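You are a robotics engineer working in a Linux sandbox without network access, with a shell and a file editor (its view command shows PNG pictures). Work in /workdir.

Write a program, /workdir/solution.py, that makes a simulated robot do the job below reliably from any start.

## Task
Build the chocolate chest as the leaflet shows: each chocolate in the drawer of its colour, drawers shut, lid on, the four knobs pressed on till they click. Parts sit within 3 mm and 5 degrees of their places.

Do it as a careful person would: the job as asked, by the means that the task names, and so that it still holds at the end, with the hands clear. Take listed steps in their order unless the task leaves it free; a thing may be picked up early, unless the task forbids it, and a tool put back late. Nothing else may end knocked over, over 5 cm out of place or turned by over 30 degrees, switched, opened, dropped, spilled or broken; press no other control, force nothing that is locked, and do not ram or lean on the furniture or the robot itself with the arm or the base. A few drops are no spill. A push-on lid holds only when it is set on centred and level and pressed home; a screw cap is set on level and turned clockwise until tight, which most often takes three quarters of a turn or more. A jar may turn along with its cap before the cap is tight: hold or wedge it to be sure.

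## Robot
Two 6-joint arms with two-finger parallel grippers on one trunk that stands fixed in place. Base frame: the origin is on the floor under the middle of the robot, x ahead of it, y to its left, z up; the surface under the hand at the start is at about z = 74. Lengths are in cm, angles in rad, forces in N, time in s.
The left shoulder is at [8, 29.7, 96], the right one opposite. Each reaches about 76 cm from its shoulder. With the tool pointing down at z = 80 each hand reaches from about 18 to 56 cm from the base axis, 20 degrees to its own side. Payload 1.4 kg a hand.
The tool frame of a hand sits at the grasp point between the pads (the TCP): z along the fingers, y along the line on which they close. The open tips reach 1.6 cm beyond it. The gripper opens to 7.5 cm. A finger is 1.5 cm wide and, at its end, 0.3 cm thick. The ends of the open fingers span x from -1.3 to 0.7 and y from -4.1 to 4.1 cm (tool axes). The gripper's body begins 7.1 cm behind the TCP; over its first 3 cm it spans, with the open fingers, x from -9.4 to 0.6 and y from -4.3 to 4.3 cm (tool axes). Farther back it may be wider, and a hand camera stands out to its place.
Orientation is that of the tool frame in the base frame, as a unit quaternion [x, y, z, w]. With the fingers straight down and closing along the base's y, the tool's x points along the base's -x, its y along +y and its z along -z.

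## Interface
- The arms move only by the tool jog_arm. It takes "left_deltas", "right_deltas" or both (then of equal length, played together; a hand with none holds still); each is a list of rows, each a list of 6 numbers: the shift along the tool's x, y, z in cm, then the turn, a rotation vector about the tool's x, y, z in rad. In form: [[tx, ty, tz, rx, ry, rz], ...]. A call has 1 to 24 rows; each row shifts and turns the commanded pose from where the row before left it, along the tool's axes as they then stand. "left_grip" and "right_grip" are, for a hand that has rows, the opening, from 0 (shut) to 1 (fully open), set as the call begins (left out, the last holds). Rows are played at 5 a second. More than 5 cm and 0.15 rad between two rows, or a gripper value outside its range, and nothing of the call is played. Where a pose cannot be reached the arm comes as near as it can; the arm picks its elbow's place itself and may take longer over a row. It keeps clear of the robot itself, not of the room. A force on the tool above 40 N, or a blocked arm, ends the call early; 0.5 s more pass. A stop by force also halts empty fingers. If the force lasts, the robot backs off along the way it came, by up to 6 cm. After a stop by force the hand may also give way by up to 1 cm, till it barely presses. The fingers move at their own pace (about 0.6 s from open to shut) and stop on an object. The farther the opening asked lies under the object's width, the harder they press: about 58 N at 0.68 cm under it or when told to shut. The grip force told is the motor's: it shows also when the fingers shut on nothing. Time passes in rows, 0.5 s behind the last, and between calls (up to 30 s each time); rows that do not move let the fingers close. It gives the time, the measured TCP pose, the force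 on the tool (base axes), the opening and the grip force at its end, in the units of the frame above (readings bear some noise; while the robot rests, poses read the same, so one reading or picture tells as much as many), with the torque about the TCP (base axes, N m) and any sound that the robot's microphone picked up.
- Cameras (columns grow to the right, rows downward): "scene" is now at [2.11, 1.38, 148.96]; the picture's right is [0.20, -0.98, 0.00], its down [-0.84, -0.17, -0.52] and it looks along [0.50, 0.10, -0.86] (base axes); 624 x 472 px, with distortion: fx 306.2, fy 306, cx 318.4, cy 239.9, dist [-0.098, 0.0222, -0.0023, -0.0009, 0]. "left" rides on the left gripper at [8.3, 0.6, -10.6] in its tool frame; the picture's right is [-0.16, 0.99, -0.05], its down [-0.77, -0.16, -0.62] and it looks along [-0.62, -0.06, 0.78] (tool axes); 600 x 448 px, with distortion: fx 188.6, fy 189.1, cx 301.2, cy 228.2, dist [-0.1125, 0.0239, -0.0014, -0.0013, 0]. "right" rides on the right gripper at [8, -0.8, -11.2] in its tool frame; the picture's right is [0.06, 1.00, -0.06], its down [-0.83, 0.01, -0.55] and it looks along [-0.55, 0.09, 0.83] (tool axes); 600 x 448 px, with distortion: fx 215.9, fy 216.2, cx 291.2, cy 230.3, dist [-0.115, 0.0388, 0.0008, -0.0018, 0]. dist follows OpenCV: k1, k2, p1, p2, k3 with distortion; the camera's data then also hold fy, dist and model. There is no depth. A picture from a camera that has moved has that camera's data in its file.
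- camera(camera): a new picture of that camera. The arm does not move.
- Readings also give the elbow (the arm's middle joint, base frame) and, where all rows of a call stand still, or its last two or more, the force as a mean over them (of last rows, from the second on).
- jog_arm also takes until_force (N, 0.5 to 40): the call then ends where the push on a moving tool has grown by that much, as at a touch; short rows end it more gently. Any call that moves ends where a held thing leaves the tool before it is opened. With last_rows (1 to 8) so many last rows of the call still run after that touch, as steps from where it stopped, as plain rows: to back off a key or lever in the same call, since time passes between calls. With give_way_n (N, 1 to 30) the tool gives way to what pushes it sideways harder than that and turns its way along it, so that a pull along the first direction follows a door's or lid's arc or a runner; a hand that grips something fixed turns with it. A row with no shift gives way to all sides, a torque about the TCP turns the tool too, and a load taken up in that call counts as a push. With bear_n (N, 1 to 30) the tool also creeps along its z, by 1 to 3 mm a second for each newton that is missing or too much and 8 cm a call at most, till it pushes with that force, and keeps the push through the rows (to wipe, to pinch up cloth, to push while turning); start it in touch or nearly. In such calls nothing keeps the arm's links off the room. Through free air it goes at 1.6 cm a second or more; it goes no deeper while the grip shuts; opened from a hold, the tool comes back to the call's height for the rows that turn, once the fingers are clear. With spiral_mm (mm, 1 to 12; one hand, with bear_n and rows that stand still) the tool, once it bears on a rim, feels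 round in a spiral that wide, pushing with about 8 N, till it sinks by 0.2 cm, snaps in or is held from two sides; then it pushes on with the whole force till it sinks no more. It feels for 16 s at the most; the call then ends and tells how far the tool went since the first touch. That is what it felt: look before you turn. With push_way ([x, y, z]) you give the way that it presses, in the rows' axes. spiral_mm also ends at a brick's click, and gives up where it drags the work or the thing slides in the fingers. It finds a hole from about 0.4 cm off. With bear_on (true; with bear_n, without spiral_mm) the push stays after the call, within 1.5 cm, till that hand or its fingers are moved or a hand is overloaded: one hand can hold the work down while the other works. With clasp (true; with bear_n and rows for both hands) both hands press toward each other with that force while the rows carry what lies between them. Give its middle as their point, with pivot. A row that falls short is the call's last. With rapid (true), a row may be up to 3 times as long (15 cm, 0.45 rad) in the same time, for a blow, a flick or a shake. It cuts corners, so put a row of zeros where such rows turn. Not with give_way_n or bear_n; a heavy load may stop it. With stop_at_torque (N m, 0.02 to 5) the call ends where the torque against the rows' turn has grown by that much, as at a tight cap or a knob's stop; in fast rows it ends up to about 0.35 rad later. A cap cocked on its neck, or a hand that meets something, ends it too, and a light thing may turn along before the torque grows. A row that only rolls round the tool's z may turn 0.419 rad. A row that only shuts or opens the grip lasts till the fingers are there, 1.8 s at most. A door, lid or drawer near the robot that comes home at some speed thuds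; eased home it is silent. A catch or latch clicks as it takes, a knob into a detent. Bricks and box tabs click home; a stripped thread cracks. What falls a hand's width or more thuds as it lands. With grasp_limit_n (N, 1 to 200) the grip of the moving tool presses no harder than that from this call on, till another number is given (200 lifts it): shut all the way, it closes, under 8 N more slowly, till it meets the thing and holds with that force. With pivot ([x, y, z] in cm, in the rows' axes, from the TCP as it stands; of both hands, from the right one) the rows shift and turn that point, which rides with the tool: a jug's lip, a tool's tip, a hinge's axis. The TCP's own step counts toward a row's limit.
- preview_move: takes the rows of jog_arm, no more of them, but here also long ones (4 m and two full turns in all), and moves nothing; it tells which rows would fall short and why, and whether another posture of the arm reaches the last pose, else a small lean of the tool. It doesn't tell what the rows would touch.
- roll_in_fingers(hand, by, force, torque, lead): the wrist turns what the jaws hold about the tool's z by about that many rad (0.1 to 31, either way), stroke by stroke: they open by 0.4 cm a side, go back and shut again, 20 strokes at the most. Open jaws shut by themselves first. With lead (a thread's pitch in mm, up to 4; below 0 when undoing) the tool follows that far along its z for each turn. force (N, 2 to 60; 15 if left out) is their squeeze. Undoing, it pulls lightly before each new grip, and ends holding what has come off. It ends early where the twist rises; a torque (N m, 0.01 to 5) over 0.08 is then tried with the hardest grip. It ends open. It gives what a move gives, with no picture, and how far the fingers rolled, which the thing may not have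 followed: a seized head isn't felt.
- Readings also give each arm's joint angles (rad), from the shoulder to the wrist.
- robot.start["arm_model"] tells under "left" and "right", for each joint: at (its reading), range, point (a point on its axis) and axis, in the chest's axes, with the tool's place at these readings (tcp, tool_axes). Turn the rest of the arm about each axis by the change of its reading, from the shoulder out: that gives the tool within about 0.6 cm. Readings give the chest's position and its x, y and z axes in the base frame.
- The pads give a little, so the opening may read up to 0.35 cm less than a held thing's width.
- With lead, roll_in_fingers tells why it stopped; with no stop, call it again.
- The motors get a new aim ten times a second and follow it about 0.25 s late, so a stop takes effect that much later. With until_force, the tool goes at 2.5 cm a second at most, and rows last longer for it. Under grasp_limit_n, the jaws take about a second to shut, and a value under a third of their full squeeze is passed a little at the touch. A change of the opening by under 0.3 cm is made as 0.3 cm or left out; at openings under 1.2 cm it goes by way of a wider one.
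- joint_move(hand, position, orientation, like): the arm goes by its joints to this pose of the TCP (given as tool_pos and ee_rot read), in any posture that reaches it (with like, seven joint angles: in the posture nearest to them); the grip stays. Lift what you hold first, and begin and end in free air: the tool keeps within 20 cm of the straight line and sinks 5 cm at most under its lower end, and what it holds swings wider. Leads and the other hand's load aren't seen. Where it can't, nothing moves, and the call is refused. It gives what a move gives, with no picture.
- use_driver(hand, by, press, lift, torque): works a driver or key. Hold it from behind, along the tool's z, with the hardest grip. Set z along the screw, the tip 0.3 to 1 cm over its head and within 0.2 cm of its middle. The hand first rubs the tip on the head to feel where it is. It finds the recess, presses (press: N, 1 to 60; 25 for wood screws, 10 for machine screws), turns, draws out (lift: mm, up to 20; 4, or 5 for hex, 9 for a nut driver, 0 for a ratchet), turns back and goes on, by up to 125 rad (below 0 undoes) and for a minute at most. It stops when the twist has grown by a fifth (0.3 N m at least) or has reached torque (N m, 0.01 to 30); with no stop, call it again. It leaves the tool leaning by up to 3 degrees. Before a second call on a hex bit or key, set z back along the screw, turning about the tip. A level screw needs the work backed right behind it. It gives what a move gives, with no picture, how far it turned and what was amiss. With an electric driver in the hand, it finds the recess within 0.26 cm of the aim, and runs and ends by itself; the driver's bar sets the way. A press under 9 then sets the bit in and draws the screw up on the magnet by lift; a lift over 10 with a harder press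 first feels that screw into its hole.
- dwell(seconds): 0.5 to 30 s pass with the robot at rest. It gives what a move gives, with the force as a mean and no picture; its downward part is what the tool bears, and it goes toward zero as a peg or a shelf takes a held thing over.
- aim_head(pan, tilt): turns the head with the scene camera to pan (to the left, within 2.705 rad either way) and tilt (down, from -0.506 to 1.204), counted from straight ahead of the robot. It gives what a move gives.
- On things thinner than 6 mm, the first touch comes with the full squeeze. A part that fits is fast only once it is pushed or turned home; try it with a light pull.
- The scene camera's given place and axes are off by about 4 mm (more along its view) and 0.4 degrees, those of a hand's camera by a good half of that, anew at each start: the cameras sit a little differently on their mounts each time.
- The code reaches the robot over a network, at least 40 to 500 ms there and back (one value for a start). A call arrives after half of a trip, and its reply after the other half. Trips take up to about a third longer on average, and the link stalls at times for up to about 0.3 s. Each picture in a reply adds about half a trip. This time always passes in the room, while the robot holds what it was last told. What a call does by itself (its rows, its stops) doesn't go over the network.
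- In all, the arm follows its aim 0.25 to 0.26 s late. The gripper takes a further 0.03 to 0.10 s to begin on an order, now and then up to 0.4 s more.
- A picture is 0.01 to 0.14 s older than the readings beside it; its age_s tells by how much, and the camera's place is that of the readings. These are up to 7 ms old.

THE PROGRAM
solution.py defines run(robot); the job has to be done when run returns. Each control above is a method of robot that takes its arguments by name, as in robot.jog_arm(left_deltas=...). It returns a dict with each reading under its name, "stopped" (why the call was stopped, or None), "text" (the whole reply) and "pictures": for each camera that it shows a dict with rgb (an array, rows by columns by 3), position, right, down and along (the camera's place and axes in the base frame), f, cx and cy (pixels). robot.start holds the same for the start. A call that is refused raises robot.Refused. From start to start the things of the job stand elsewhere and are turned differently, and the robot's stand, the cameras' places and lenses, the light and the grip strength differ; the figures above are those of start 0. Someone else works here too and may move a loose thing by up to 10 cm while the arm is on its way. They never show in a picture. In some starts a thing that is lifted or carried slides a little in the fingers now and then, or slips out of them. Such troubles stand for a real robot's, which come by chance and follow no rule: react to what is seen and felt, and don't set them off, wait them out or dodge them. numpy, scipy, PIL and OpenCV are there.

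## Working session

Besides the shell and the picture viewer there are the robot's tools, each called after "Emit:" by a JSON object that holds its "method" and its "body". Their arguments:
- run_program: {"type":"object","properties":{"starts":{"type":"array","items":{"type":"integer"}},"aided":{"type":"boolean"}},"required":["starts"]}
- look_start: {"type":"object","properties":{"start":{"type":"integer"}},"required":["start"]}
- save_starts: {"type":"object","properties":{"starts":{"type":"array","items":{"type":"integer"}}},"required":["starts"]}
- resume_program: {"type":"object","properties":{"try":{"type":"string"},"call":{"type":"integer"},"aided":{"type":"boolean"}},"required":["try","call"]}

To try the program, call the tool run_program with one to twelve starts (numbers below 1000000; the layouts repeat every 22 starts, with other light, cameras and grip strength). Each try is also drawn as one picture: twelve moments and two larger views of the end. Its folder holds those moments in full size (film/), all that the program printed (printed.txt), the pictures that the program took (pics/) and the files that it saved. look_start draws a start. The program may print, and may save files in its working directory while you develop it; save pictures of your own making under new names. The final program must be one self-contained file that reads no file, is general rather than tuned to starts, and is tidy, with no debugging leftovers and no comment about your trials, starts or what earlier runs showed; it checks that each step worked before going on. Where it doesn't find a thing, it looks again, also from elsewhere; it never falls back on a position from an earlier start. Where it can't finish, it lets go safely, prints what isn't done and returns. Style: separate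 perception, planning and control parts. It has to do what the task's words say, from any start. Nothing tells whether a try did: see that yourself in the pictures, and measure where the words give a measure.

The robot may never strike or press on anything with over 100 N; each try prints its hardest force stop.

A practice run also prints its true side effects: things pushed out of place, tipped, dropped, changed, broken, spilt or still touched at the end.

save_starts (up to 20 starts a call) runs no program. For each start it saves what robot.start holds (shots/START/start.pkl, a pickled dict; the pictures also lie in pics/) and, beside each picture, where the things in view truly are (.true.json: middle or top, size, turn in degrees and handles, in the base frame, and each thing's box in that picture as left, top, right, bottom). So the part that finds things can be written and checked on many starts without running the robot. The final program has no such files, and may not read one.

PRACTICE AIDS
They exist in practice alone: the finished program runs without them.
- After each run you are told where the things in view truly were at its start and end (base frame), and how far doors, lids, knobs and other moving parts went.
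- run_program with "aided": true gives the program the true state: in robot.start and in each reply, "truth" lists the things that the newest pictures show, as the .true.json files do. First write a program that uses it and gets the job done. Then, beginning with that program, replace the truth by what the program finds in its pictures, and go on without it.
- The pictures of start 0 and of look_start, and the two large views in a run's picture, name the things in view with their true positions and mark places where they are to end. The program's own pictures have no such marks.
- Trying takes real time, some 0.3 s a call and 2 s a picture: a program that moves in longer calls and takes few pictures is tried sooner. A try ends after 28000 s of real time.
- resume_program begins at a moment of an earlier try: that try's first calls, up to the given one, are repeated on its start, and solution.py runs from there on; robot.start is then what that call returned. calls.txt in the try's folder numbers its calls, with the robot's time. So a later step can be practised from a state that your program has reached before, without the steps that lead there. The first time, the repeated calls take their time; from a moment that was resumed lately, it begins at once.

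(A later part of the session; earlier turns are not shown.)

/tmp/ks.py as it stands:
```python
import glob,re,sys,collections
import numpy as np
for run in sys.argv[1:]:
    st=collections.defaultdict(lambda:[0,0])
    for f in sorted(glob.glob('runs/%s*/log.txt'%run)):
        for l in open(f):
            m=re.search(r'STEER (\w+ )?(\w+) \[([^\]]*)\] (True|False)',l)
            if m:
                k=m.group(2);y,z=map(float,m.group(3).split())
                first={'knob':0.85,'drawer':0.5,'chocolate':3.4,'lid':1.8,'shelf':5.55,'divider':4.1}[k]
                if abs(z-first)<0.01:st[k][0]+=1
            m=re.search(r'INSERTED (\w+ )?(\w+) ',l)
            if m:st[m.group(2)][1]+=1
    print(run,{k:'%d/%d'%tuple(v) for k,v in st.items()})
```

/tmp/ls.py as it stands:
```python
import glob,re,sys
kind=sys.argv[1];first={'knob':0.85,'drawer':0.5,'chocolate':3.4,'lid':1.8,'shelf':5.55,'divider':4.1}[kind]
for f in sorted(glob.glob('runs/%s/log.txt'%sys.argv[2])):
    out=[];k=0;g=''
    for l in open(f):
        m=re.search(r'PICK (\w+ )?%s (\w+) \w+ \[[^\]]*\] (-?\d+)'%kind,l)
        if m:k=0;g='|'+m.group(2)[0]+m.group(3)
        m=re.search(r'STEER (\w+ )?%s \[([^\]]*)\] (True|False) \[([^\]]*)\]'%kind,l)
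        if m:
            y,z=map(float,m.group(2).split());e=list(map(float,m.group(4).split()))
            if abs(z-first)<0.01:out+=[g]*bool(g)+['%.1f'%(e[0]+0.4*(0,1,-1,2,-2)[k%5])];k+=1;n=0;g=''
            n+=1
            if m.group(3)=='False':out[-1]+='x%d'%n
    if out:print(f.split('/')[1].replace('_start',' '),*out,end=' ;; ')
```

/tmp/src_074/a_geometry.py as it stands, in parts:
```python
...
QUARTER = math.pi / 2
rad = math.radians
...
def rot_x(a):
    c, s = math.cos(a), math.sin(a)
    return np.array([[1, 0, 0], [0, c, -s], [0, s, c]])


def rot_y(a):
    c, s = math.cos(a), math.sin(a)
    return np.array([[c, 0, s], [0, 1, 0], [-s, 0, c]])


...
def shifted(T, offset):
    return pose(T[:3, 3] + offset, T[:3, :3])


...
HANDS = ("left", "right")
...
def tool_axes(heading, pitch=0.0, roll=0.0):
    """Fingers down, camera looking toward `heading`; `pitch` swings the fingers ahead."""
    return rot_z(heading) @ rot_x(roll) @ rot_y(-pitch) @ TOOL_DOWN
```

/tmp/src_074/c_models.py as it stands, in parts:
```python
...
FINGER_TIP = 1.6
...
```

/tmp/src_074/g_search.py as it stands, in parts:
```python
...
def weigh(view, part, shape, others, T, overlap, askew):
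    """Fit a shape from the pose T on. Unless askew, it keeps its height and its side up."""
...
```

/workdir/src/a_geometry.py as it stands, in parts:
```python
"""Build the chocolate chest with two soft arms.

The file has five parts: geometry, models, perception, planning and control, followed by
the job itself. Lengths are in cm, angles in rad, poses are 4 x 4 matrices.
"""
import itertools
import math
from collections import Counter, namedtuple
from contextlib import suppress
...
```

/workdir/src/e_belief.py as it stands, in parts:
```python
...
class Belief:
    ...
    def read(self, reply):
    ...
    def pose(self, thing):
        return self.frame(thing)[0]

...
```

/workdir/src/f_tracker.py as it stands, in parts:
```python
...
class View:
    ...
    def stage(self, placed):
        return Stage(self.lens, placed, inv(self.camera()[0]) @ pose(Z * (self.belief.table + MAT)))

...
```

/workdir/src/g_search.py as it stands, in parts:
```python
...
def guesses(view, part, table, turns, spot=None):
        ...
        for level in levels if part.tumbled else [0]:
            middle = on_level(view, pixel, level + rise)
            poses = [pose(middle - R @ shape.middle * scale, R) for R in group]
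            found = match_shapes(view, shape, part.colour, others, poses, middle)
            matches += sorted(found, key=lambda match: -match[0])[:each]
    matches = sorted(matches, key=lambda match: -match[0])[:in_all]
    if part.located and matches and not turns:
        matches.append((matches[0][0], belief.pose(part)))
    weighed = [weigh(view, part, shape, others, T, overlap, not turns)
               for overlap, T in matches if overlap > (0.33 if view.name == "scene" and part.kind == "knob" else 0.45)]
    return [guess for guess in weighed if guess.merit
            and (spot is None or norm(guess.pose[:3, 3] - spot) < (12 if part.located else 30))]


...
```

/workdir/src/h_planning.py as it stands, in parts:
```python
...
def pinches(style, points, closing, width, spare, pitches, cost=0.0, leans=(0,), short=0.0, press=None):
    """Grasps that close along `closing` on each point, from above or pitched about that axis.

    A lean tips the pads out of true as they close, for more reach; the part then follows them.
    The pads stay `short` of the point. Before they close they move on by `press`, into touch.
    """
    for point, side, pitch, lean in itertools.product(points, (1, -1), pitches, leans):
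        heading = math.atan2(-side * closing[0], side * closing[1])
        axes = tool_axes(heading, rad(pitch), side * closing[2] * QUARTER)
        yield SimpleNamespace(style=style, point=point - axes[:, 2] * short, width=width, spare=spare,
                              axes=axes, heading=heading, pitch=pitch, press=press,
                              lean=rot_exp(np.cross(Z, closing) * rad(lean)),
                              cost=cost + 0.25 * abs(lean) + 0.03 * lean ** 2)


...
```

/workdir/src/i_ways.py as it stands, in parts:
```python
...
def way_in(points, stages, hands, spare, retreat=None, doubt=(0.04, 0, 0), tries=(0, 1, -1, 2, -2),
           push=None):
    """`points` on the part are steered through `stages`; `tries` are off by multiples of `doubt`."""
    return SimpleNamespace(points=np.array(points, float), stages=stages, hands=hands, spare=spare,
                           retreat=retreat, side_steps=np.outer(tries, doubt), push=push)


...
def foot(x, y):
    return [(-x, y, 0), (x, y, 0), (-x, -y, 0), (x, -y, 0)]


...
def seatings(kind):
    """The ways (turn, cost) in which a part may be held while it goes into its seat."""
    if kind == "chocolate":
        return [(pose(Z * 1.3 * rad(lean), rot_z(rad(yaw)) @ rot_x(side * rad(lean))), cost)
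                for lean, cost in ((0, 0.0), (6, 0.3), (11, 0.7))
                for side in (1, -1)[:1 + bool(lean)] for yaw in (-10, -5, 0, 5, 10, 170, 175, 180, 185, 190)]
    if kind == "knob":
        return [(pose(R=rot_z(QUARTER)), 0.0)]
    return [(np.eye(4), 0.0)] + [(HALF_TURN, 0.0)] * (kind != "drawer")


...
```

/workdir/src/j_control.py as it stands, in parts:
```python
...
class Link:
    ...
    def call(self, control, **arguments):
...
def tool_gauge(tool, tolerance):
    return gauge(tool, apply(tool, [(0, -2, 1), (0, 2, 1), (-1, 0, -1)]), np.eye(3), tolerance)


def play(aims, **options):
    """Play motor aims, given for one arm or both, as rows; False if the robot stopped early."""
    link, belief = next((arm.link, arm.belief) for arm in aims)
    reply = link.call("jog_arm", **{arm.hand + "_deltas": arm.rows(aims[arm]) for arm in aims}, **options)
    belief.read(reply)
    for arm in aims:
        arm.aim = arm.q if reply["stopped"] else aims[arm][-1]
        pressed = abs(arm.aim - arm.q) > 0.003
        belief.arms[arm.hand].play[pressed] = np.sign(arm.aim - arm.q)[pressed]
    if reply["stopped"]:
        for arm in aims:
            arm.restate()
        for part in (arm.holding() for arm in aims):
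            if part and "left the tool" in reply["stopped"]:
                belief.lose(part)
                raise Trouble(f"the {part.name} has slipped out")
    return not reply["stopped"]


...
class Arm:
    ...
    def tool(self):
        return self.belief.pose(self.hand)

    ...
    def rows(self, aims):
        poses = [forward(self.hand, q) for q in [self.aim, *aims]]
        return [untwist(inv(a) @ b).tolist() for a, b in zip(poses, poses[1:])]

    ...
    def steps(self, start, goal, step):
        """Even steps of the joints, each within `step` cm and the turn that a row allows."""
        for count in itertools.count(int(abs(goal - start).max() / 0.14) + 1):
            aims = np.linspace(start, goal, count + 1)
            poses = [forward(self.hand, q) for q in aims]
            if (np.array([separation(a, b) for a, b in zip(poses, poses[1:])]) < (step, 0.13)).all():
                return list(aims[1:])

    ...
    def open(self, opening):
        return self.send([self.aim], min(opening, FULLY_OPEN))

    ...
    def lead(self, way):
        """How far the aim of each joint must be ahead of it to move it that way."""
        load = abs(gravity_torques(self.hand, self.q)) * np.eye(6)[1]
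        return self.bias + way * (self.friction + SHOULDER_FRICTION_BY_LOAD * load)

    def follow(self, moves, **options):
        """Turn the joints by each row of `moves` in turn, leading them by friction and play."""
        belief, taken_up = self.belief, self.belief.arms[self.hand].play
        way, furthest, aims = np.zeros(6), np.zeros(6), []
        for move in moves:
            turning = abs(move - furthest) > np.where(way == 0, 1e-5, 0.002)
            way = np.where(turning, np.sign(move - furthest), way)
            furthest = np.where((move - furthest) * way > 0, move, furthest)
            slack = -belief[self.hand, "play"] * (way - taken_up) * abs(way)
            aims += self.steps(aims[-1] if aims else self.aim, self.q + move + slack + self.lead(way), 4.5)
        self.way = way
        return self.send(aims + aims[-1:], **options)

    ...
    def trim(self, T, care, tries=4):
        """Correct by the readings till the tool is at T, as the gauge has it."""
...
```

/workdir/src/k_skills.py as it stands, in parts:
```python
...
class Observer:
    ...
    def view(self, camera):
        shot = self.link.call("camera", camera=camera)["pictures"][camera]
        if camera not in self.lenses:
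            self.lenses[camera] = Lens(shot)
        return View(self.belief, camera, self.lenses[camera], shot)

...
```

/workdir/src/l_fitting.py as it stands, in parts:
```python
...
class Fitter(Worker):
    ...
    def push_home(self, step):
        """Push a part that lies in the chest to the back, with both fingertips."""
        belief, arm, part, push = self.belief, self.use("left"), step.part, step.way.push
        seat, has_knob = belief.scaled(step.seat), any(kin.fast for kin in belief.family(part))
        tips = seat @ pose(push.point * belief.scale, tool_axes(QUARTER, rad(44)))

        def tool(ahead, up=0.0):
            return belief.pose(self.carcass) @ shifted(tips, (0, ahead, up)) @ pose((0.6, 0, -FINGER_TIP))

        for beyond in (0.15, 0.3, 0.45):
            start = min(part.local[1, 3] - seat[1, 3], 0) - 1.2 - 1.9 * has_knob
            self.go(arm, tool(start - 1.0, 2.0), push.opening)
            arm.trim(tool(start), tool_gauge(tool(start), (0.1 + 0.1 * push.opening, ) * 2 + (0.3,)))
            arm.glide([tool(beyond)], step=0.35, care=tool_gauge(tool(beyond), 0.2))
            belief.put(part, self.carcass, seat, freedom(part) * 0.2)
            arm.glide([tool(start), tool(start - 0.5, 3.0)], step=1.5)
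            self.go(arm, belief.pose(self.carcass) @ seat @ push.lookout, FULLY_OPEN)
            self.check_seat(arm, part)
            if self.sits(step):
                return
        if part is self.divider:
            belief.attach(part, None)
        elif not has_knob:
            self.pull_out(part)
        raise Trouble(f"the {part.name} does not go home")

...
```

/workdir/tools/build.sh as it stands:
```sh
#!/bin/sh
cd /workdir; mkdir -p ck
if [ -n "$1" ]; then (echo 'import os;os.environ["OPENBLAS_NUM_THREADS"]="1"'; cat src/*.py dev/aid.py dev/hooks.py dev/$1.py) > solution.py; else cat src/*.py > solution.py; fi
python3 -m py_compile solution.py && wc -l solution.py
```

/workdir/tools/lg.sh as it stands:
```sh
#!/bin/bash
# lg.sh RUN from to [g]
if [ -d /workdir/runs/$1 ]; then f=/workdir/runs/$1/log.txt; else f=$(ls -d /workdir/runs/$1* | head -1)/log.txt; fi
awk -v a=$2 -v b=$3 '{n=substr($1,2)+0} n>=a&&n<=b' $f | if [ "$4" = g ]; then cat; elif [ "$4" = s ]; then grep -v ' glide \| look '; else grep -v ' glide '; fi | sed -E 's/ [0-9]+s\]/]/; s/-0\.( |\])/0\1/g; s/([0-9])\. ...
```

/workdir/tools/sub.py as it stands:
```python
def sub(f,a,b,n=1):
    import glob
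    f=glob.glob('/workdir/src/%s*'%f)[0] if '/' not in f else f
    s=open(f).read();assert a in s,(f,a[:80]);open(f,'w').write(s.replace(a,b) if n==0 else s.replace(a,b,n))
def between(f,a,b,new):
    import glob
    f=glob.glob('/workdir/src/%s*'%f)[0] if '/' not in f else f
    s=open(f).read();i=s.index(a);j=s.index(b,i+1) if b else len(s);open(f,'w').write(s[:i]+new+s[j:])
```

```bash
cd /workdir && python3 - <<'EOF'
exec(open('/workdir/tools/sub.py').read())
between('a_','"""Build the chocolate','import itertools','''"""Build the chocolate chest with two soft arms.

After geometry and the parts' models come perception (where things are), planning (how to grasp
and move them) and control (how to make the arms do so). Skills join these three, and the job
calls the skills in the leaflet's order. Lengths are in cm, angles in rad unless a name or note
says degrees, and poses are 4 x 4 matrices.
"""
''')
sub('g_','''    weighed = [weigh(view, part, shape, others, T, overlap, not turns)
               for overlap, T in matches if overlap > (0.33 if view.name == "scene" and part.kind == "knob" else 0.45)]
''','''    least_overlap = 0.33 if view.name == "scene" and part.kind == "knob" else 0.45
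    weighed = [weigh(view, part, shape, others, T, overlap, not turns)
               for overlap, T in matches if overlap > least_overlap]
''')
sub('i_','''                for lean, cost in ((0, 0.0), (6, 0.3), (11, 0.7))
                for side in (1, -1)[:1 + bool(lean)] for yaw in (-10, -5, 0, 5, 10, 170, 175, 180, 185, 190)]''',
'''                for lean, cost in ((0, 0.0), (6, 0.3), (11, 0.7)) for side in (1, -1)[:1 + bool(lean)]
                for yaw in (-10, -5, 0, 5, 10, 170, 175, 180, 185, 190)]''')
sub('j_','''    reply = link.call("jog_arm", **{arm.hand + "_deltas": arm.rows(aims[arm]) for arm in aims}, **options)
''','''    rows = {arm.hand + "_deltas": arm.rows(aims[arm]) for arm in aims}
    reply = link.call("jog_arm", **rows, **options)
''')
sub('j_','''            aims += self.steps(aims[-1] if aims else self.aim, self.q + move + slack + self.lead(way), 4.5)
''','''            goal = self.q + move + slack + self.lead(way)
            aims += self.steps(aims[-1] if aims else self.aim, goal, 4.5)
''')
sub('l_','''        def tool(ahead, up=0.0):
            return belief.pose(self.carcass) @ shifted(tips, (0, ahead, up)) @ pose((0.6, 0, -FINGER_TIP))
''','''        def tool(ahead, up=0.0):
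            place = belief.pose(self.carcass) @ shifted(tips, (0, ahead, up))
            return place @ pose((0.6, 0, -FINGER_TIP))
''')
sub('l_','''            arm.trim(tool(start), tool_gauge(tool(start), (0.1 + 0.1 * push.opening, ) * 2 + (0.3,)))
''','''            arm.trim(tool(start), tool_gauge(tool(start), (leeway, leeway, 0.3)))
''')
sub('l_','''        tips = seat @ pose(push.point * belief.scale, tool_axes(QUARTER, rad(44)))
''','''        tips = seat @ pose(push.point * belief.scale, tool_axes(QUARTER, rad(44)))
        leeway = 0.1 + 0.1 * push.opening
''')
sub('h_','''    """Grasps that close along `closing` on each point, from above or pitched about that axis.

    A lean''','''    """Grasps that close along `closing` on each point, pitched about that axis by some degrees.

    A lean''')
EOF
tools/build.sh x3; rm -rf /tmp/src_085; cp -r src /tmp/src_085
```

```text
3403 solution.py
```

Emit:
{"method": "run_program", "body": {"starts": [1041], "aided": true}}

```text
start 1041: the program ran to its end; ended at 1414 s after 1012 calls; force stops 0; side effects: none; picture: runs/085_start1041/film.png
truly, at the start (base frame, cm): chest carcass middle [52.0, 2.1, 77.9], turned -84.0 degrees; gold divider middle [55.8, 44.7, 75.8], turned 6.0 degrees; white shelf insert middle [39.9, 48.0, 75.3], turned -94.0 degrees; gold bow lid middle [52.5, -20.0, 75.0], turned 136.0 degrees; green paper drawer middle [46.7, 20.3, 75.1], turned -91.0 degrees; green foil chocolate middle [64.5, -17.7, 74.5], turned 70.0 degrees; purple paper drawer middle [50.3, 31.9, 75.1], turned -61.0 degrees; purple foil chocolate middle [67.0, 25.5, 74.5], turned -118.0 degrees; red paper drawer middle [37.2, 26.2, 75.1], turned -71.0 degrees; red foil chocolate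 middle [55.3, 27.6, 74.5], turned -19.0 degrees; blue paper drawer middle [57.6, 19.6, 75.1], turned -61.0 degrees; blue foil chocolate middle [72.0, -5.8, 74.5], turned -136.0 degrees; gold drawer knob middle [42.7, 0.0, 74.3], turned -146.0 degrees; gold drawer knob middle [63.2, 6.2, 74.3], turned 38.0 degrees; gold drawer knob middle [60.4, 10.6, 74.3], turned -90.0 degrees; gold drawer knob middle [45.9, 11.7, 74.3], turned -17.0 degrees
truly, at the end (base frame, cm): chest carcass middle [42.5, -2.1, 77.9], turned -132.0 degrees; gold divider middle [42.6, -2.2, 76.0], turned -132.0 degrees; white shelf insert middle [42.6, -2.2, 79.6], turned -132.0 degrees; gold bow lid middle [42.7, -2.1, 83.2], turned 48.0 degrees; green paper drawer middle [44.4, 0.3, 75.9], turned -132.0 degrees; green foil chocolate middle [44.7, 0.1, 75.7], turned -9.0 degrees; purple paper drawer middle [40.3, -4.3, 75.9], turned -132.0 degrees; purple foil chocolate middle [40.6, -4.4, 75.7], turned -152.0 degrees; red paper drawer middle [44.4, 0.3, 79.7], turned -132.0 degrees; blue paper drawer middle [40.3, -4.3, 79.7], turned -132.0 degrees; gold drawer knob middle [37.2, -1.6, 75.9], turned -132.0 degrees; gold drawer knob middle [41.3, 3.0, 79.7], turned -132.0 degrees; gold drawer knob middle [41.4, 3.1, 75.9], turned 48.0 degrees; gold drawer knob middle [37.2, -1.5, 79.7], turned -132.0 degrees
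Setback: the lid does not go in.
DONE
cpu 100 calls 1012
```

```bash
cd /workdir && tools/lg.sh 085_start1041 0 2000 s | grep " lid\|PRINT" | cut -c1-120
```

```text
[631] PICK lid right round [0 0 2.15] 30 0 at [51.7 -19.8 0] 136 up [0 0 1]
[659] STEER lid [0.4 1.8] True [-0.4 0.2 1.1] [-0.1 0.6 -0.4] F [-1 -1 -1]
[663] STEER lid [0.4 0.85] False [-2 1.7 4.9] [-1.9 1.7 3.2] F [-1 -1 1]
[675] STEER lid [0.4 1.8] True [0 0.1 -0.3] [0.1 0.4 -1] F [1 1 0]
[679] STEER lid [0.4 0.85] False [-2 1.3 3.7] [-1.9 1.4 2.9] F [0 0 3]
[696] STEER lid [0.4 1.8] True [0 -0.8 -0.9] [0.5 0 -0.9] F [0 -1 0]
[700] STEER lid [0.4 0.85] False [-1.3 0.5 2.7] [-1 1.1 2.8] F [0 -1 2]
[714] STEER lid [0.4 1.8] True [0.3 0.7 0.7] [0.1 0.2 -0.5] F [0 0 0]
[718] STEER lid [0.4 0.85] False [-1.3 0.5 3.6] [-0.9 1.1 3.2] F [0 0 2]
[723] STEER lid [0.4 1.8] True [-0.3 -0.8 0.3] [-0.2 -0.6 1.2] F [-2 -1 -1]
[727] STEER lid [0.4 0.85] False [-1.3 0.5 5.1] [-1.1 0.5 3.2] F [0 0 3]
[728] PRINT Setback: the lid does not go in.
[728] SETDOWN lid [50 -22] 30 [0 0 1]
[741] PICK lid right round [0 0 2.15] 15 0 at [49.7 -22.6 0] 30 up [0 0 1]
[763] STEER lid [0.4 1.8] True [-0.3 0.6 1.5] [-0.3 0.4 0.3] F [0 0 0]
[767] STEER lid [0.4 0.85] True [-0.9 0.2 -1.3] [-0.5 0.9 -1.1] F [2 1 0]
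[769] STEER lid [-0.2 0.8] True [1.2 0.7 -2.4] [1.2 0.8 -1.2] F [0 0 -1]
[771] STEER lid [-0.15 -0.25] True [-0.8 0.3 4.2] [-0.7 0.5 3.1] F [2 1 0]
[774] INSERTED lid [-0.8 -0.8 0.1 -0.3 -0.3 -179.9]
[774] TRUE lid [-1.3 -0.7 0.2] 0
[1010] TRUE lid [-1.3 -0.7 0.2] 0
[1010] PRINT DONE
```

```bash
cd /workdir && python3 - <<'EOF'
exec(open('/workdir/tools/sub.py').read())
between('i_','def stage(','def way_in(','''def stage(y, z, tilt, tolerance, free=False, x=0.0, roll=0.0):
    """A pose short of the seat; `free` if nothing touches there.

    The far edge is `tilt` degrees down, and the right edge `roll` degrees.
    """
    return SimpleNamespace(offset=pose((x, y, z), rot_x(-rad(tilt)) @ rot_y(rad(roll))), free=free,
                           tolerance=np.array(tolerance))


''')
between('i_','    "lid": way_in(','    "chocolate": way_in(','''    "lid": way_in(foot(6.6, 3.8), [
        stage(0.35, 3.4, 6, 1.0, x=0.35, roll=3.5),
        stage(0.35, 2.0, 6, (0.13, 0.13, 0.15), x=0.35, roll=3.5, free=True),
        stage(0.35, 1.05, 6, 0.3, x=0.35, roll=3.5),
        stage(-0.2, 1.0, 6, (0.25, 0.25, 0.35), x=-0.2, roll=3.5),
        stage(-0.17, -0.25, 0, (0.35, 0.35, 0.55), x=-0.17)], HANDS, 2.0, Z),
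''')
EOF
tools/build.sh x3
```

```text
3406 solution.py
```

Emit:
{"method": "run_program", "body": {"starts": [1042,1043,1044,1045,1046,1047], "aided": true}}

```text
start 1042: the program ran to its end; ended at 1466 s after 1073 calls; force stops 0; side effects: none; picture: runs/086_start1042/film.png
truly, at the start (base frame, cm): chest carcass middle [51.1, -15.2, 78.8], turned -117.0 degrees; gold divider middle [55.1, 36.9, 76.8], turned -2.0 degrees; white shelf insert middle [27.1, 27.9, 76.4], turned -121.0 degrees; gold bow lid middle [40.0, -32.9, 76.1], turned -95.0 degrees; green paper drawer middle [46.3, 18.7, 76.1], turned 97.0 degrees; green foil chocolate middle [33.3, 4.8, 75.7], turned 107.0 degrees; red paper drawer middle [56.0, 25.2, 76.1], turned 71.0 degrees; red foil chocolate middle [60.2, 17.0, 75.7], turned 125.0 degrees; blue paper drawer middle [45.1, 28.3, 76.1], turned -95.0 degrees; blue foil chocolate middle [41.3, -0.2, 75.7], turned 28.0 degrees; purple paper drawer middle [47.6, 9.9, 76.1], turned -96.0 degrees; purple foil chocolate middle [56.2, -1.1, 75.7], turned 138.0 degrees; gold drawer knob middle [48.6, 1.1, 75.5], turned -130.0 degrees; gold drawer knob middle [37.6, -2.8, 75.5], turned -11.0 degrees; gold drawer knob middle [59.6, 10.2, 75.5], turned 17.0 degrees; gold drawer knob middle [51.2, -38.0, 75.5], turned -136.0 degrees
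truly, at the end (base frame, cm): chest carcass middle [41.1, -3.4, 78.8], turned -131.0 degrees; gold divider middle [41.2, -3.5, 77.0], turned -130.0 degrees; white shelf insert middle [41.3, -3.6, 80.4], turned -131.0 degrees; gold bow lid middle [41.2, -3.5, 83.7], turned -131.0 degrees; green paper drawer middle [43.0, -1.0, 76.9], turned -131.0 degrees; green foil chocolate middle [43.2, -1.2, 76.7], turned 15.0 degrees; red paper drawer middle [39.0, -5.6, 76.9], turned -130.0 degrees; red foil chocolate middle [39.1, -5.7, 76.7], turned 178.0 degrees; blue paper drawer middle [42.9, -1.1, 80.4], turned -131.0 degrees; purple paper drawer middle [39.0, -5.5, 80.4], turned -131.0 degrees; gold drawer knob middle [36.2, -3.1, 80.4], turned -131.0 degrees; gold drawer knob middle [36.2, -3.1, 76.9], turned -130.0 degrees; gold drawer knob middle [40.0, 1.4, 80.4], turned -131.0 degrees; gold drawer knob middle [40.1, 1.5, 76.9], turned 49.0 degrees
DONE
cpu 97 calls 1073

start 1043: the program ran to its end; ended at 1623 s after 997 calls; force stops 0; side effects: none; picture: runs/086_start1043/film.png
truly, at the start (base frame, cm): chest carcass middle [24.2, 38.6, 77.1], turned -24.0 degrees; gold divider middle [44.4, 60.2, 75.2], turned 12.0 degrees; white shelf insert middle [24.0, 56.2, 74.7], turned -59.0 degrees; gold bow lid middle [46.9, -6.6, 74.5], turned -84.0 degrees; green paper drawer middle [49.2, 51.7, 74.5], turned -105.0 degrees; green foil chocolate middle [49.6, 10.6, 74.0], turned -150.0 degrees; purple paper drawer middle [40.1, 34.9, 74.5], turned 84.0 degrees; purple foil chocolate middle [36.7, 17.4, 74.0], turned 30.0 degrees; red paper drawer middle [36.8, 46.2, 74.5], turned -82.0 degrees; red foil chocolate middle [60.5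, 8.9, 74.0], turned 27.0 degrees; blue paper drawer middle [47.4, 40.1, 74.5], turned 106.0 degrees; blue foil chocolate middle [28.9, 7.5, 74.0], turned -121.0 degrees; gold drawer knob middle [55.0, -4.7, 73.9], turned 157.0 degrees; gold drawer knob middle [31.0, 23.0, 73.9], turned 49.0 degrees; gold drawer knob middle [46.6, 27.1, 73.9], turned 67.0 degrees; gold drawer knob middle [44.8, -17.6, 73.9], turned 66.0 degrees
truly, at the end (base frame, cm): chest carcass middle [42.4, -1.3, 77.1], turned -133.0 degrees; gold divider middle [42.6, -1.5, 75.4], turned -133.0 degrees; white shelf insert middle [42.6, -1.4, 78.7], turned -133.0 degrees; gold bow lid middle [42.6, -1.4, 82.0], turned 47.0 degrees; green paper drawer middle [44.3, 1.0, 75.3], turned -133.0 degrees; green foil chocolate middle [44.5, 0.9, 75.1], turned 117.0 degrees; purple paper drawer middle [40.3, -3.3, 75.3], turned -133.0 degrees; red paper drawer middle [44.3, 0.9, 78.7], turned -133.0 degrees; blue paper drawer middle [40.3, -3.3, 78.7], turned -134.0 degrees; gold drawer knob middle [37.6, -0.7, 78.7], turned -134.0 degrees; gold drawer knob middle [41.6, 3.5, 75.3], turned 47.0 degrees; gold drawer knob middle [41.6, 3.5, 78.7], turned 46.0 degrees; gold drawer knob middle [37.6, -0.7, 75.3], turned 47.0 degrees
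DONE
cpu 87 calls 997

start 1044: the program ran to its end; ended at 1733 s after 1014 calls; force stops 0; side effects: none; picture: runs/086_start1044/film.png
truly, at the start (base frame, cm): chest carcass middle [57.0, 9.8, 78.2], turned 129.0 degrees; gold divider middle [52.1, 54.7, 75.9], turned 5.0 degrees; white shelf insert middle [42.2, 55.9, 75.5], turned 37.0 degrees; gold bow lid middle [51.9, -12.9, 75.2], turned -80.0 degrees; blue paper drawer middle [57.8, 35.1, 75.2], turned 62.0 degrees; blue foil chocolate middle [31.6, -3.9, 74.7], turned -35.0 degrees; green paper drawer middle [37.8, 41.3, 75.2], turned 115.0 degrees; green foil chocolate middle [70.2, -1.1, 74.7], turned -95.0 degrees; purple paper drawer middle [62.8, 26.6, 75.2], turned -92.0 degrees; purple foil chocolate middle [45.4, 6.5, 74.7], turned 160.0 degrees; red paper drawer middle [49.5, 25.0, 75.2], turned -90.0 degrees; red foil chocolate middle [60.0, -8.8, 74.7], turned 101.0 degrees; gold drawer knob middle [32.1, -7.8, 74.5], turned 1.0 degrees; gold drawer knob middle [34.8, 28.6, 74.5], turned -85.0 degrees; gold drawer knob middle [33.2, 23.1, 74.5], turned 38.0 degrees; gold drawer knob middle [60.3, -25.1, 74.5], turned -59.0 degrees
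truly, at the end (base frame, cm): chest carcass middle [42.0, 3.2, 78.2], turned -126.0 degrees; gold divider middle [42.2, 3.0, 76.2], turned -126.0 degrees; white shelf insert middle [42.3, 3.1, 79.9], turned -126.0 degrees; gold bow lid middle [42.2, 3.2, 83.7], turned -126.0 degrees; blue paper drawer middle [43.9, 6.0, 76.1], turned -126.0 degrees; blue foil chocolate middle [43.9, 5.9, 75.9], turned -46.0 degrees; green paper drawer middle [39.9, 0.6, 76.1], turned -126.0 degrees; green foil chocolate middle [40.1, 0.4, 75.9], turned -36.0 degrees; purple paper drawer middle [43.8, 6.0, 80.0], turned -126.0 degrees; red paper drawer middle [40.0, 0.7, 80.0], turned -126.0 degrees; gold drawer knob middle [36.6, 3.2, 80.0], turned -126.0 degrees; gold drawer knob middle [40.4, 8.4, 80.0], turned -126.0 degrees; gold drawer knob middle [36.5, 3.1, 76.1], turned 54.0 degrees; gold drawer knob middle [40.5, 8.5, 76.1], turned -126.0 degrees
DONE
cpu 92 calls 1014

start 1045: the program ran to its end; ended at 1672 s after 1017 calls; force stops 0; side effects: none; picture: runs/086_start1045/film.png
truly, at the start (base frame, cm): chest carcass middle [39.1, 16.7, 79.4], turned -106.0 degrees; gold divider middle [62.3, 39.9, 77.2], turned -5.0 degrees; white shelf insert middle [44.6, 44.3, 76.7], turned -111.0 degrees; gold bow lid middle [54.8, -27.4, 76.4], turned -129.0 degrees; blue paper drawer middle [57.3, 31.9, 76.4], turned 102.0 degrees; blue foil chocolate middle [36.0, -5.8, 75.9], turned 46.0 degrees; green paper drawer middle [54.6, 19.3, 76.4], turned 92.0 degrees; green foil chocolate middle [44.4, -5.9, 75.9], turned 88.0 degrees; purple paper drawer middle [64.9, 17.9, 76.4], turned -110.0 degrees; purple foil chocolate middle [61.5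, -1.2, 75.9], turned 45.0 degrees; red paper drawer middle [42.2, 29.6, 76.4], turned -92.0 degrees; red foil chocolate middle [51.2, 12.1, 75.9], turned 105.0 degrees; gold drawer knob middle [56.0, -6.9, 75.7], turned -114.0 degrees; gold drawer knob middle [48.5, 7.8, 75.7], turned -151.0 degrees; gold drawer knob middle [49.1, -6.9, 75.7], turned -47.0 degrees; gold drawer knob middle [65.9, -11.7, 75.7], turned -130.0 degrees
truly, at the end (base frame, cm): chest carcass middle [41.3, -2.4, 79.4], turned -131.0 degrees; gold divider middle [41.5, -2.6, 77.4], turned -131.0 degrees; white shelf insert middle [41.5, -2.6, 81.1], turned -131.0 degrees; gold bow lid middle [41.6, -2.6, 84.9], turned -131.0 degrees; blue paper drawer middle [43.3, 0.2, 77.3], turned -131.0 degrees; green paper drawer middle [39.1, -4.7, 77.3], turned -131.0 degrees; purple paper drawer middle [43.3, 0.2, 81.2], turned -131.0 degrees; red paper drawer middle [39.1, -4.7, 81.2], turned -131.0 degrees; gold drawer knob middle [40.2, 3.0, 81.2], turned -131.0 degrees; gold drawer knob middle [35.9, -2.0, 77.3], turned 49.0 degrees; gold drawer knob middle [40.2, 2.9, 77.3], turned -131.0 degrees; gold drawer knob middle [35.9, -2.0, 81.2], turned -131.0 degrees
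DONE
cpu 96 calls 1017

start 1046: the program ran to its end; ended at 1765 s after 904 calls; force stops 0; side effects: none; picture: runs/086_start1046/film.png
truly, at the start (base frame, cm): chest carcass middle [45.9, 18.0, 77.9], turned -79.0 degrees; gold divider middle [47.8, 52.2, 75.9], turned 13.0 degrees; white shelf insert middle [19.8, 42.4, 75.5], turned 16.0 degrees; gold bow lid middle [54.0, -20.9, 75.2], turned 70.0 degrees; green paper drawer middle [38.1, 41.6, 75.3], turned -111.0 degrees; green foil chocolate middle [56.3, -4.5, 74.8], turned 55.0 degrees; purple paper drawer middle [63.5, 24.9, 75.3], turned -90.0 degrees; purple foil chocolate middle [60.4, 4.6, 74.8], turned 91.0 degrees; red paper drawer middle [55.4, 42.4, 75.3], turned -89.0 degrees; red foil chocolate middle [61.7, 8.5, 74.8], turned -103.0 degrees; blue paper drawer middle [45.1, 34.3, 75.3], turned -79.0 degrees; blue foil chocolate middle [58.8, 35.4, 74.8], turned 129.0 degrees; gold drawer knob middle [47.4, 0.1, 74.6], turned -150.0 degrees; gold drawer knob middle [60.4, 16.7, 74.6], turned 100.0 degrees; gold drawer knob middle [37.7, 17.8, 74.6], turned -138.0 degrees; gold drawer knob middle [51.7, 5.8, 74.6], turned -77.0 degrees
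truly, at the end (base frame, cm): chest carcass middle [42.4, -2.8, 77.9], turned -132.0 degrees; gold divider middle [42.5, -2.9, 76.1], turned -132.0 degrees; white shelf insert middle [42.6, -2.9, 79.5], turned -132.0 degrees; gold bow lid middle [42.5, -2.8, 82.8], turned 48.0 degrees; green paper drawer middle [44.2, -0.5, 76.0], turned -132.0 degrees; green foil chocolate middle [44.4, -0.7, 75.8], turned -25.0 degrees; purple paper drawer middle [40.3, -4.8, 76.0], turned -132.0 degrees; purple foil chocolate middle [40.4, -5.0, 75.8], turned 156.0 degrees; red paper drawer middle [44.2, -0.5, 79.5], turned -132.0 degrees; blue paper drawer middle [40.3, -4.8, 79.5], turned -132.0 degrees; gold drawer knob middle [41.4, 2.0, 79.5], turned -132.0 degrees; gold drawer knob middle [37.5, -2.3, 79.5], turned -132.0 degrees; gold drawer knob middle [41.4, 2.0, 76.0], turned 48.0 degrees; gold drawer knob middle [37.5, -2.3, 76.0], turned -132.0 degrees
DONE
cpu 78 calls 904

start 1047: the program ran to its end; ended at 1343 s after 960 calls; force stops 0; side effects: none; picture: runs/086_start1047/film.png
truly, at the start (base frame, cm): chest carcass middle [47.7, 22.9, 78.9], turned 129.0 degrees; gold divider middle [45.4, 59.7, 76.9], turned 8.0 degrees; white shelf insert middle [24.1, 56.6, 76.5], turned -38.0 degrees; gold bow lid middle [48.7, -15.7, 76.2], turned 174.0 degrees; blue paper drawer middle [40.9, 38.8, 76.2], turned 54.0 degrees; blue foil chocolate middle [35.8, 18.6, 75.8], turned -132.0 degrees; green paper drawer middle [46.7, 52.0, 76.2], turned -80.0 degrees; green foil chocolate middle [46.5, 12.2, 75.8], turned -47.0 degrees; purple paper drawer middle [28.3, 32.3, 76.2], turned 137.0 degrees; purple foil chocolate middle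 [59.6, -3.7, 75.8], turned -134.0 degrees; red paper drawer middle [52.7, 39.0, 76.2], turned -68.0 degrees; red foil chocolate middle [59.9, 15.0, 75.8], turned -102.0 degrees; gold drawer knob middle [50.9, 5.9, 75.6], turned 119.0 degrees; gold drawer knob middle [51.4, 9.5, 75.6], turned -38.0 degrees; gold drawer knob middle [48.1, -0.1, 75.6], turned 142.0 degrees; gold drawer knob middle [56.9, 34.0, 75.6], turned -147.0 degrees
truly, at the end (base frame, cm): chest carcass middle [41.2, -2.9, 78.9], turned -131.0 degrees; gold divider middle [41.3, -3.0, 77.1], turned -131.0 degrees; white shelf insert middle [41.3, -3.1, 80.5], turned -131.0 degrees; gold bow lid middle [41.3, -2.9, 83.8], turned 49.0 degrees; blue paper drawer middle [43.0, -0.6, 77.0], turned -131.0 degrees; blue foil chocolate middle [43.0, -0.6, 76.8], turned 121.0 degrees; green paper drawer middle [39.1, -5.0, 77.0], turned -130.0 degrees; green foil chocolate middle [39.2, -5.0, 76.8], turned 27.0 degrees; purple paper drawer middle [42.9, -0.7, 80.5], turned -131.0 degrees; red paper drawer middle [39.1, -5.0, 80.5], turned -131.0 degrees; gold drawer knob middle [36.3, -2.5, 80.5], turned 49.0 degrees; gold drawer knob middle [40.0, 1.8, 80.5], turned -131.0 degrees; gold drawer knob middle [36.2, -2.5, 77.0], turned 50.0 degrees; gold drawer knob middle [40.1, 1.9, 77.0], turned -131.0 degrees
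DONE
cpu 91 calls 960
```

```bash
cd /workdir && python3 /tmp/ks.py 086; for s in 1042 1043 1044 1045 1046 1047; do tools/lg.sh 086_start$s 0 2000 s | grep "STEER lid\|INSERTED lid" | cut -c1-100; done; python3 /tmp/ls.py knob '08[3-6]*' | sed 's/;;/\n/g' | cut -c1-220
```

```text
086 {'divider': '7/6', 'drawer': '28/24', 'chocolate': '24/24', 'shelf': '9/6', 'lid': '0/6', 'knob': '32/24'}
[776] STEER lid [0.35 2] True [-0.1 -0.1 -1] [0 0.1 0.7] F [1 0 0]
[778] STEER lid [0.35 1.05] True [0.2 -0.3 -1] [0.4 0 0.1] F [0 1 0]
[782] STEER lid [-0.2 1] True [1.3 1.7 0.1] [1.1 1.4 -0.2] F [0 -1 0]
[784] STEER lid [-0.17 -0.25] True [2 0.7 2.6] [1.9 0.5 3.1] F [-1 0 1]
[787] INSERTED lid [0.5 -0.9 0.5 -0.1 0.2 179.9]
[705] STEER lid [0.35 2] True [0.8 0.8 0.3] [0.7 0.6 0.2] F [1 0 0]
[707] STEER lid [0.35 1.05] True [-0.5 -0.1 -0.6] [-0.5 -0.1 0.2] F [0 0 0]
[709] STEER lid [-0.2 1] True [1.1 1.2 1.1] [1.2 1.5 0.8] F [-1 0 0]
[711] STEER lid [-0.17 -0.25] True [1.1 1.9 2.9] [0.8 1.4 3.4] F [0 0 0]
[714] INSERTED lid [-0.6 -0.1 0.8 0 0.1 -0.1]
[745] STEER lid [0.35 2] True [-0.3 -1 -1.1] [0.2 -0.1 0.7] F [-1 0 0]
[747] STEER lid [0.35 1.05] True [0 -1.2 -0.1] [0.2 -0.8 -0.4] F [0 0 0]
[749] STEER lid [-0.2 1] True [2 1 -2] [2.2 1.2 -0.8] F [0 -1 1]
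[751] STEER lid [-0.17 -0.25] True [0.8 0.4 3.2] [1 0.8 2.9] F [-1 -2 1]
[754] INSERTED lid [-1 -1.3 0.4 0 -0.2 -179.9]
[702] STEER lid [0.35 2] True [-0.7 0 -0.6] [-0.6 0.3 0] F [0 1 -1]
[704] STEER lid [0.35 1.05] True [-0.9 0.1 1.1] [-0.7 0.4 0.6] F [0 -1 0]
[706] STEER lid [-0.2 1] True [1.5 1.1 -0.3] [1.6 1.3 -1.7] F [-1 0 0]
[708] STEER lid [-0.17 -0.25] True [1.1 0.4 2.8] [1.2 0.4 2.9] F [0 -2 3]
[711] INSERTED lid [-0.6 -1.3 0.8 0 -0.3 -179.9]
[684] STEER lid [0.35 2] True [-0.4 -0.1 -0.4] [-0.4 -0.2 0.5] F [0 0 0]
[686] STEER lid [0.35 1.05] True [-2.5 0.3 2.9] [-2.5 0.3 1.9] F [0 1 0]
[688] STEER lid [-0.2 1] True [1.2 2.3 -1.1] [1 2.1 -1.6] F [-1 -1 1]
[690] STEER lid [-0.17 -0.25] True [0.7 0.8 2.5] [0.9 1.2 2.7] F [-1 -1 1]
[693] INSERTED lid [-0.8 -0.8 0.1 0.2 -0.3 -179.9]
[678] STEER lid [0.35 2] True [-0.2 0 -0.2] [-0.3 -0.2 -0.4] F [-1 0 -1]
[680] STEER lid [0.35 1.05] True [0 -0.3 -2] [0.1 -0.2 -0.4] F [-1 0 1]
[682] STEER lid [-0.2 1] True [2.1 1.3 -1.3] [2.2 1.6 -0.6] F [0 -1 0]
[684] STEER lid [-0.17 -0.25] True [1.1 0.4 2.6] [1.2 0.5 3.3] F [-1 -2 2]
[687] INSERTED lid [-0.2 -0.9 0.2 0 0.1 0.1]
083 1037 |l-40 0.2 |l-40 0.0 |l-40 -0.1x2 0.4 |l-40 -0.2 
 084 1034 |l-40 0.0 |l-40 0.2 |l-40 0.0 |l-40 -0.4x2 0.4 
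 084 1038 |l-40 0.3 |l-40 0.0 |l-50 -0.4 |l-40 0.2 
 084 1039 |l-40 0.1x2 0.1 |l-40 0.2 |l-40 -0.1 |l-40 -0.2 
 084 1040 |l-40 -0.1x2 0.0 |l-40 0.0 |l-40 -0.1x2 0.2 |l-40 -0.2 
 084 1048 |l-40 0.2 |l-40 0.0x2 0.4 |l-40 0.1x2 0.6 |l-40 0.0 
 084 1050 |l-40 -0.3 |l-40 0.1 |l-40 0.0 |l-40 -0.1 
 084 1052 |l-40 -0.1 |l-40 0.2 |l-40 0.3 |l-40 0.0 
 085 1041 |l-40 0.2 |l-40 0.4 |l-40 -0.1 |l-40 0.2 
 086 1042 |l-40 -0.3 |l-40 -0.1 |l-40 -0.5x1 0.5 |l-40 0.4 
 086 1043 |l-40 0.2 |l-40 0.3 |l-40 -0.2x2 0.1 |l-40 0.3x2 0.6 
 086 1044 |l-40 0.3 |l-40 0.1 |l-40 -0.2 |l-40 0.3x2 0.2 
 086 1045 |l-40 0.0 |l-40 0.0 |l-40 0.0x2 0.7 |l-40 0.5 
 086 1046 |l-40 0.3 |l-40 -0.2 |l-40 0.1 |l-40 0.0 
 086 1047 |l-40 -0.3x2 0.4x2 -0.8x2 0.7 |l-40 -0.2 |l-40 0.0 |l-40 0.1 
 
```

```bash
cd /workdir && tools/build.sh && rm -rf /tmp/src_087 && cp -r src /tmp/src_087 && cp solution.py /tmp/solution_087.py && grep -nE "open\(|pickle|truth|import os|time\." solution.py | grep -v "arm.open\|giver.open\|def open"; ls -d runs/*start5[0-9][0-9] shots/5[0-9][0-9] 2>/dev/null
```

```text
3233 solution.py
```

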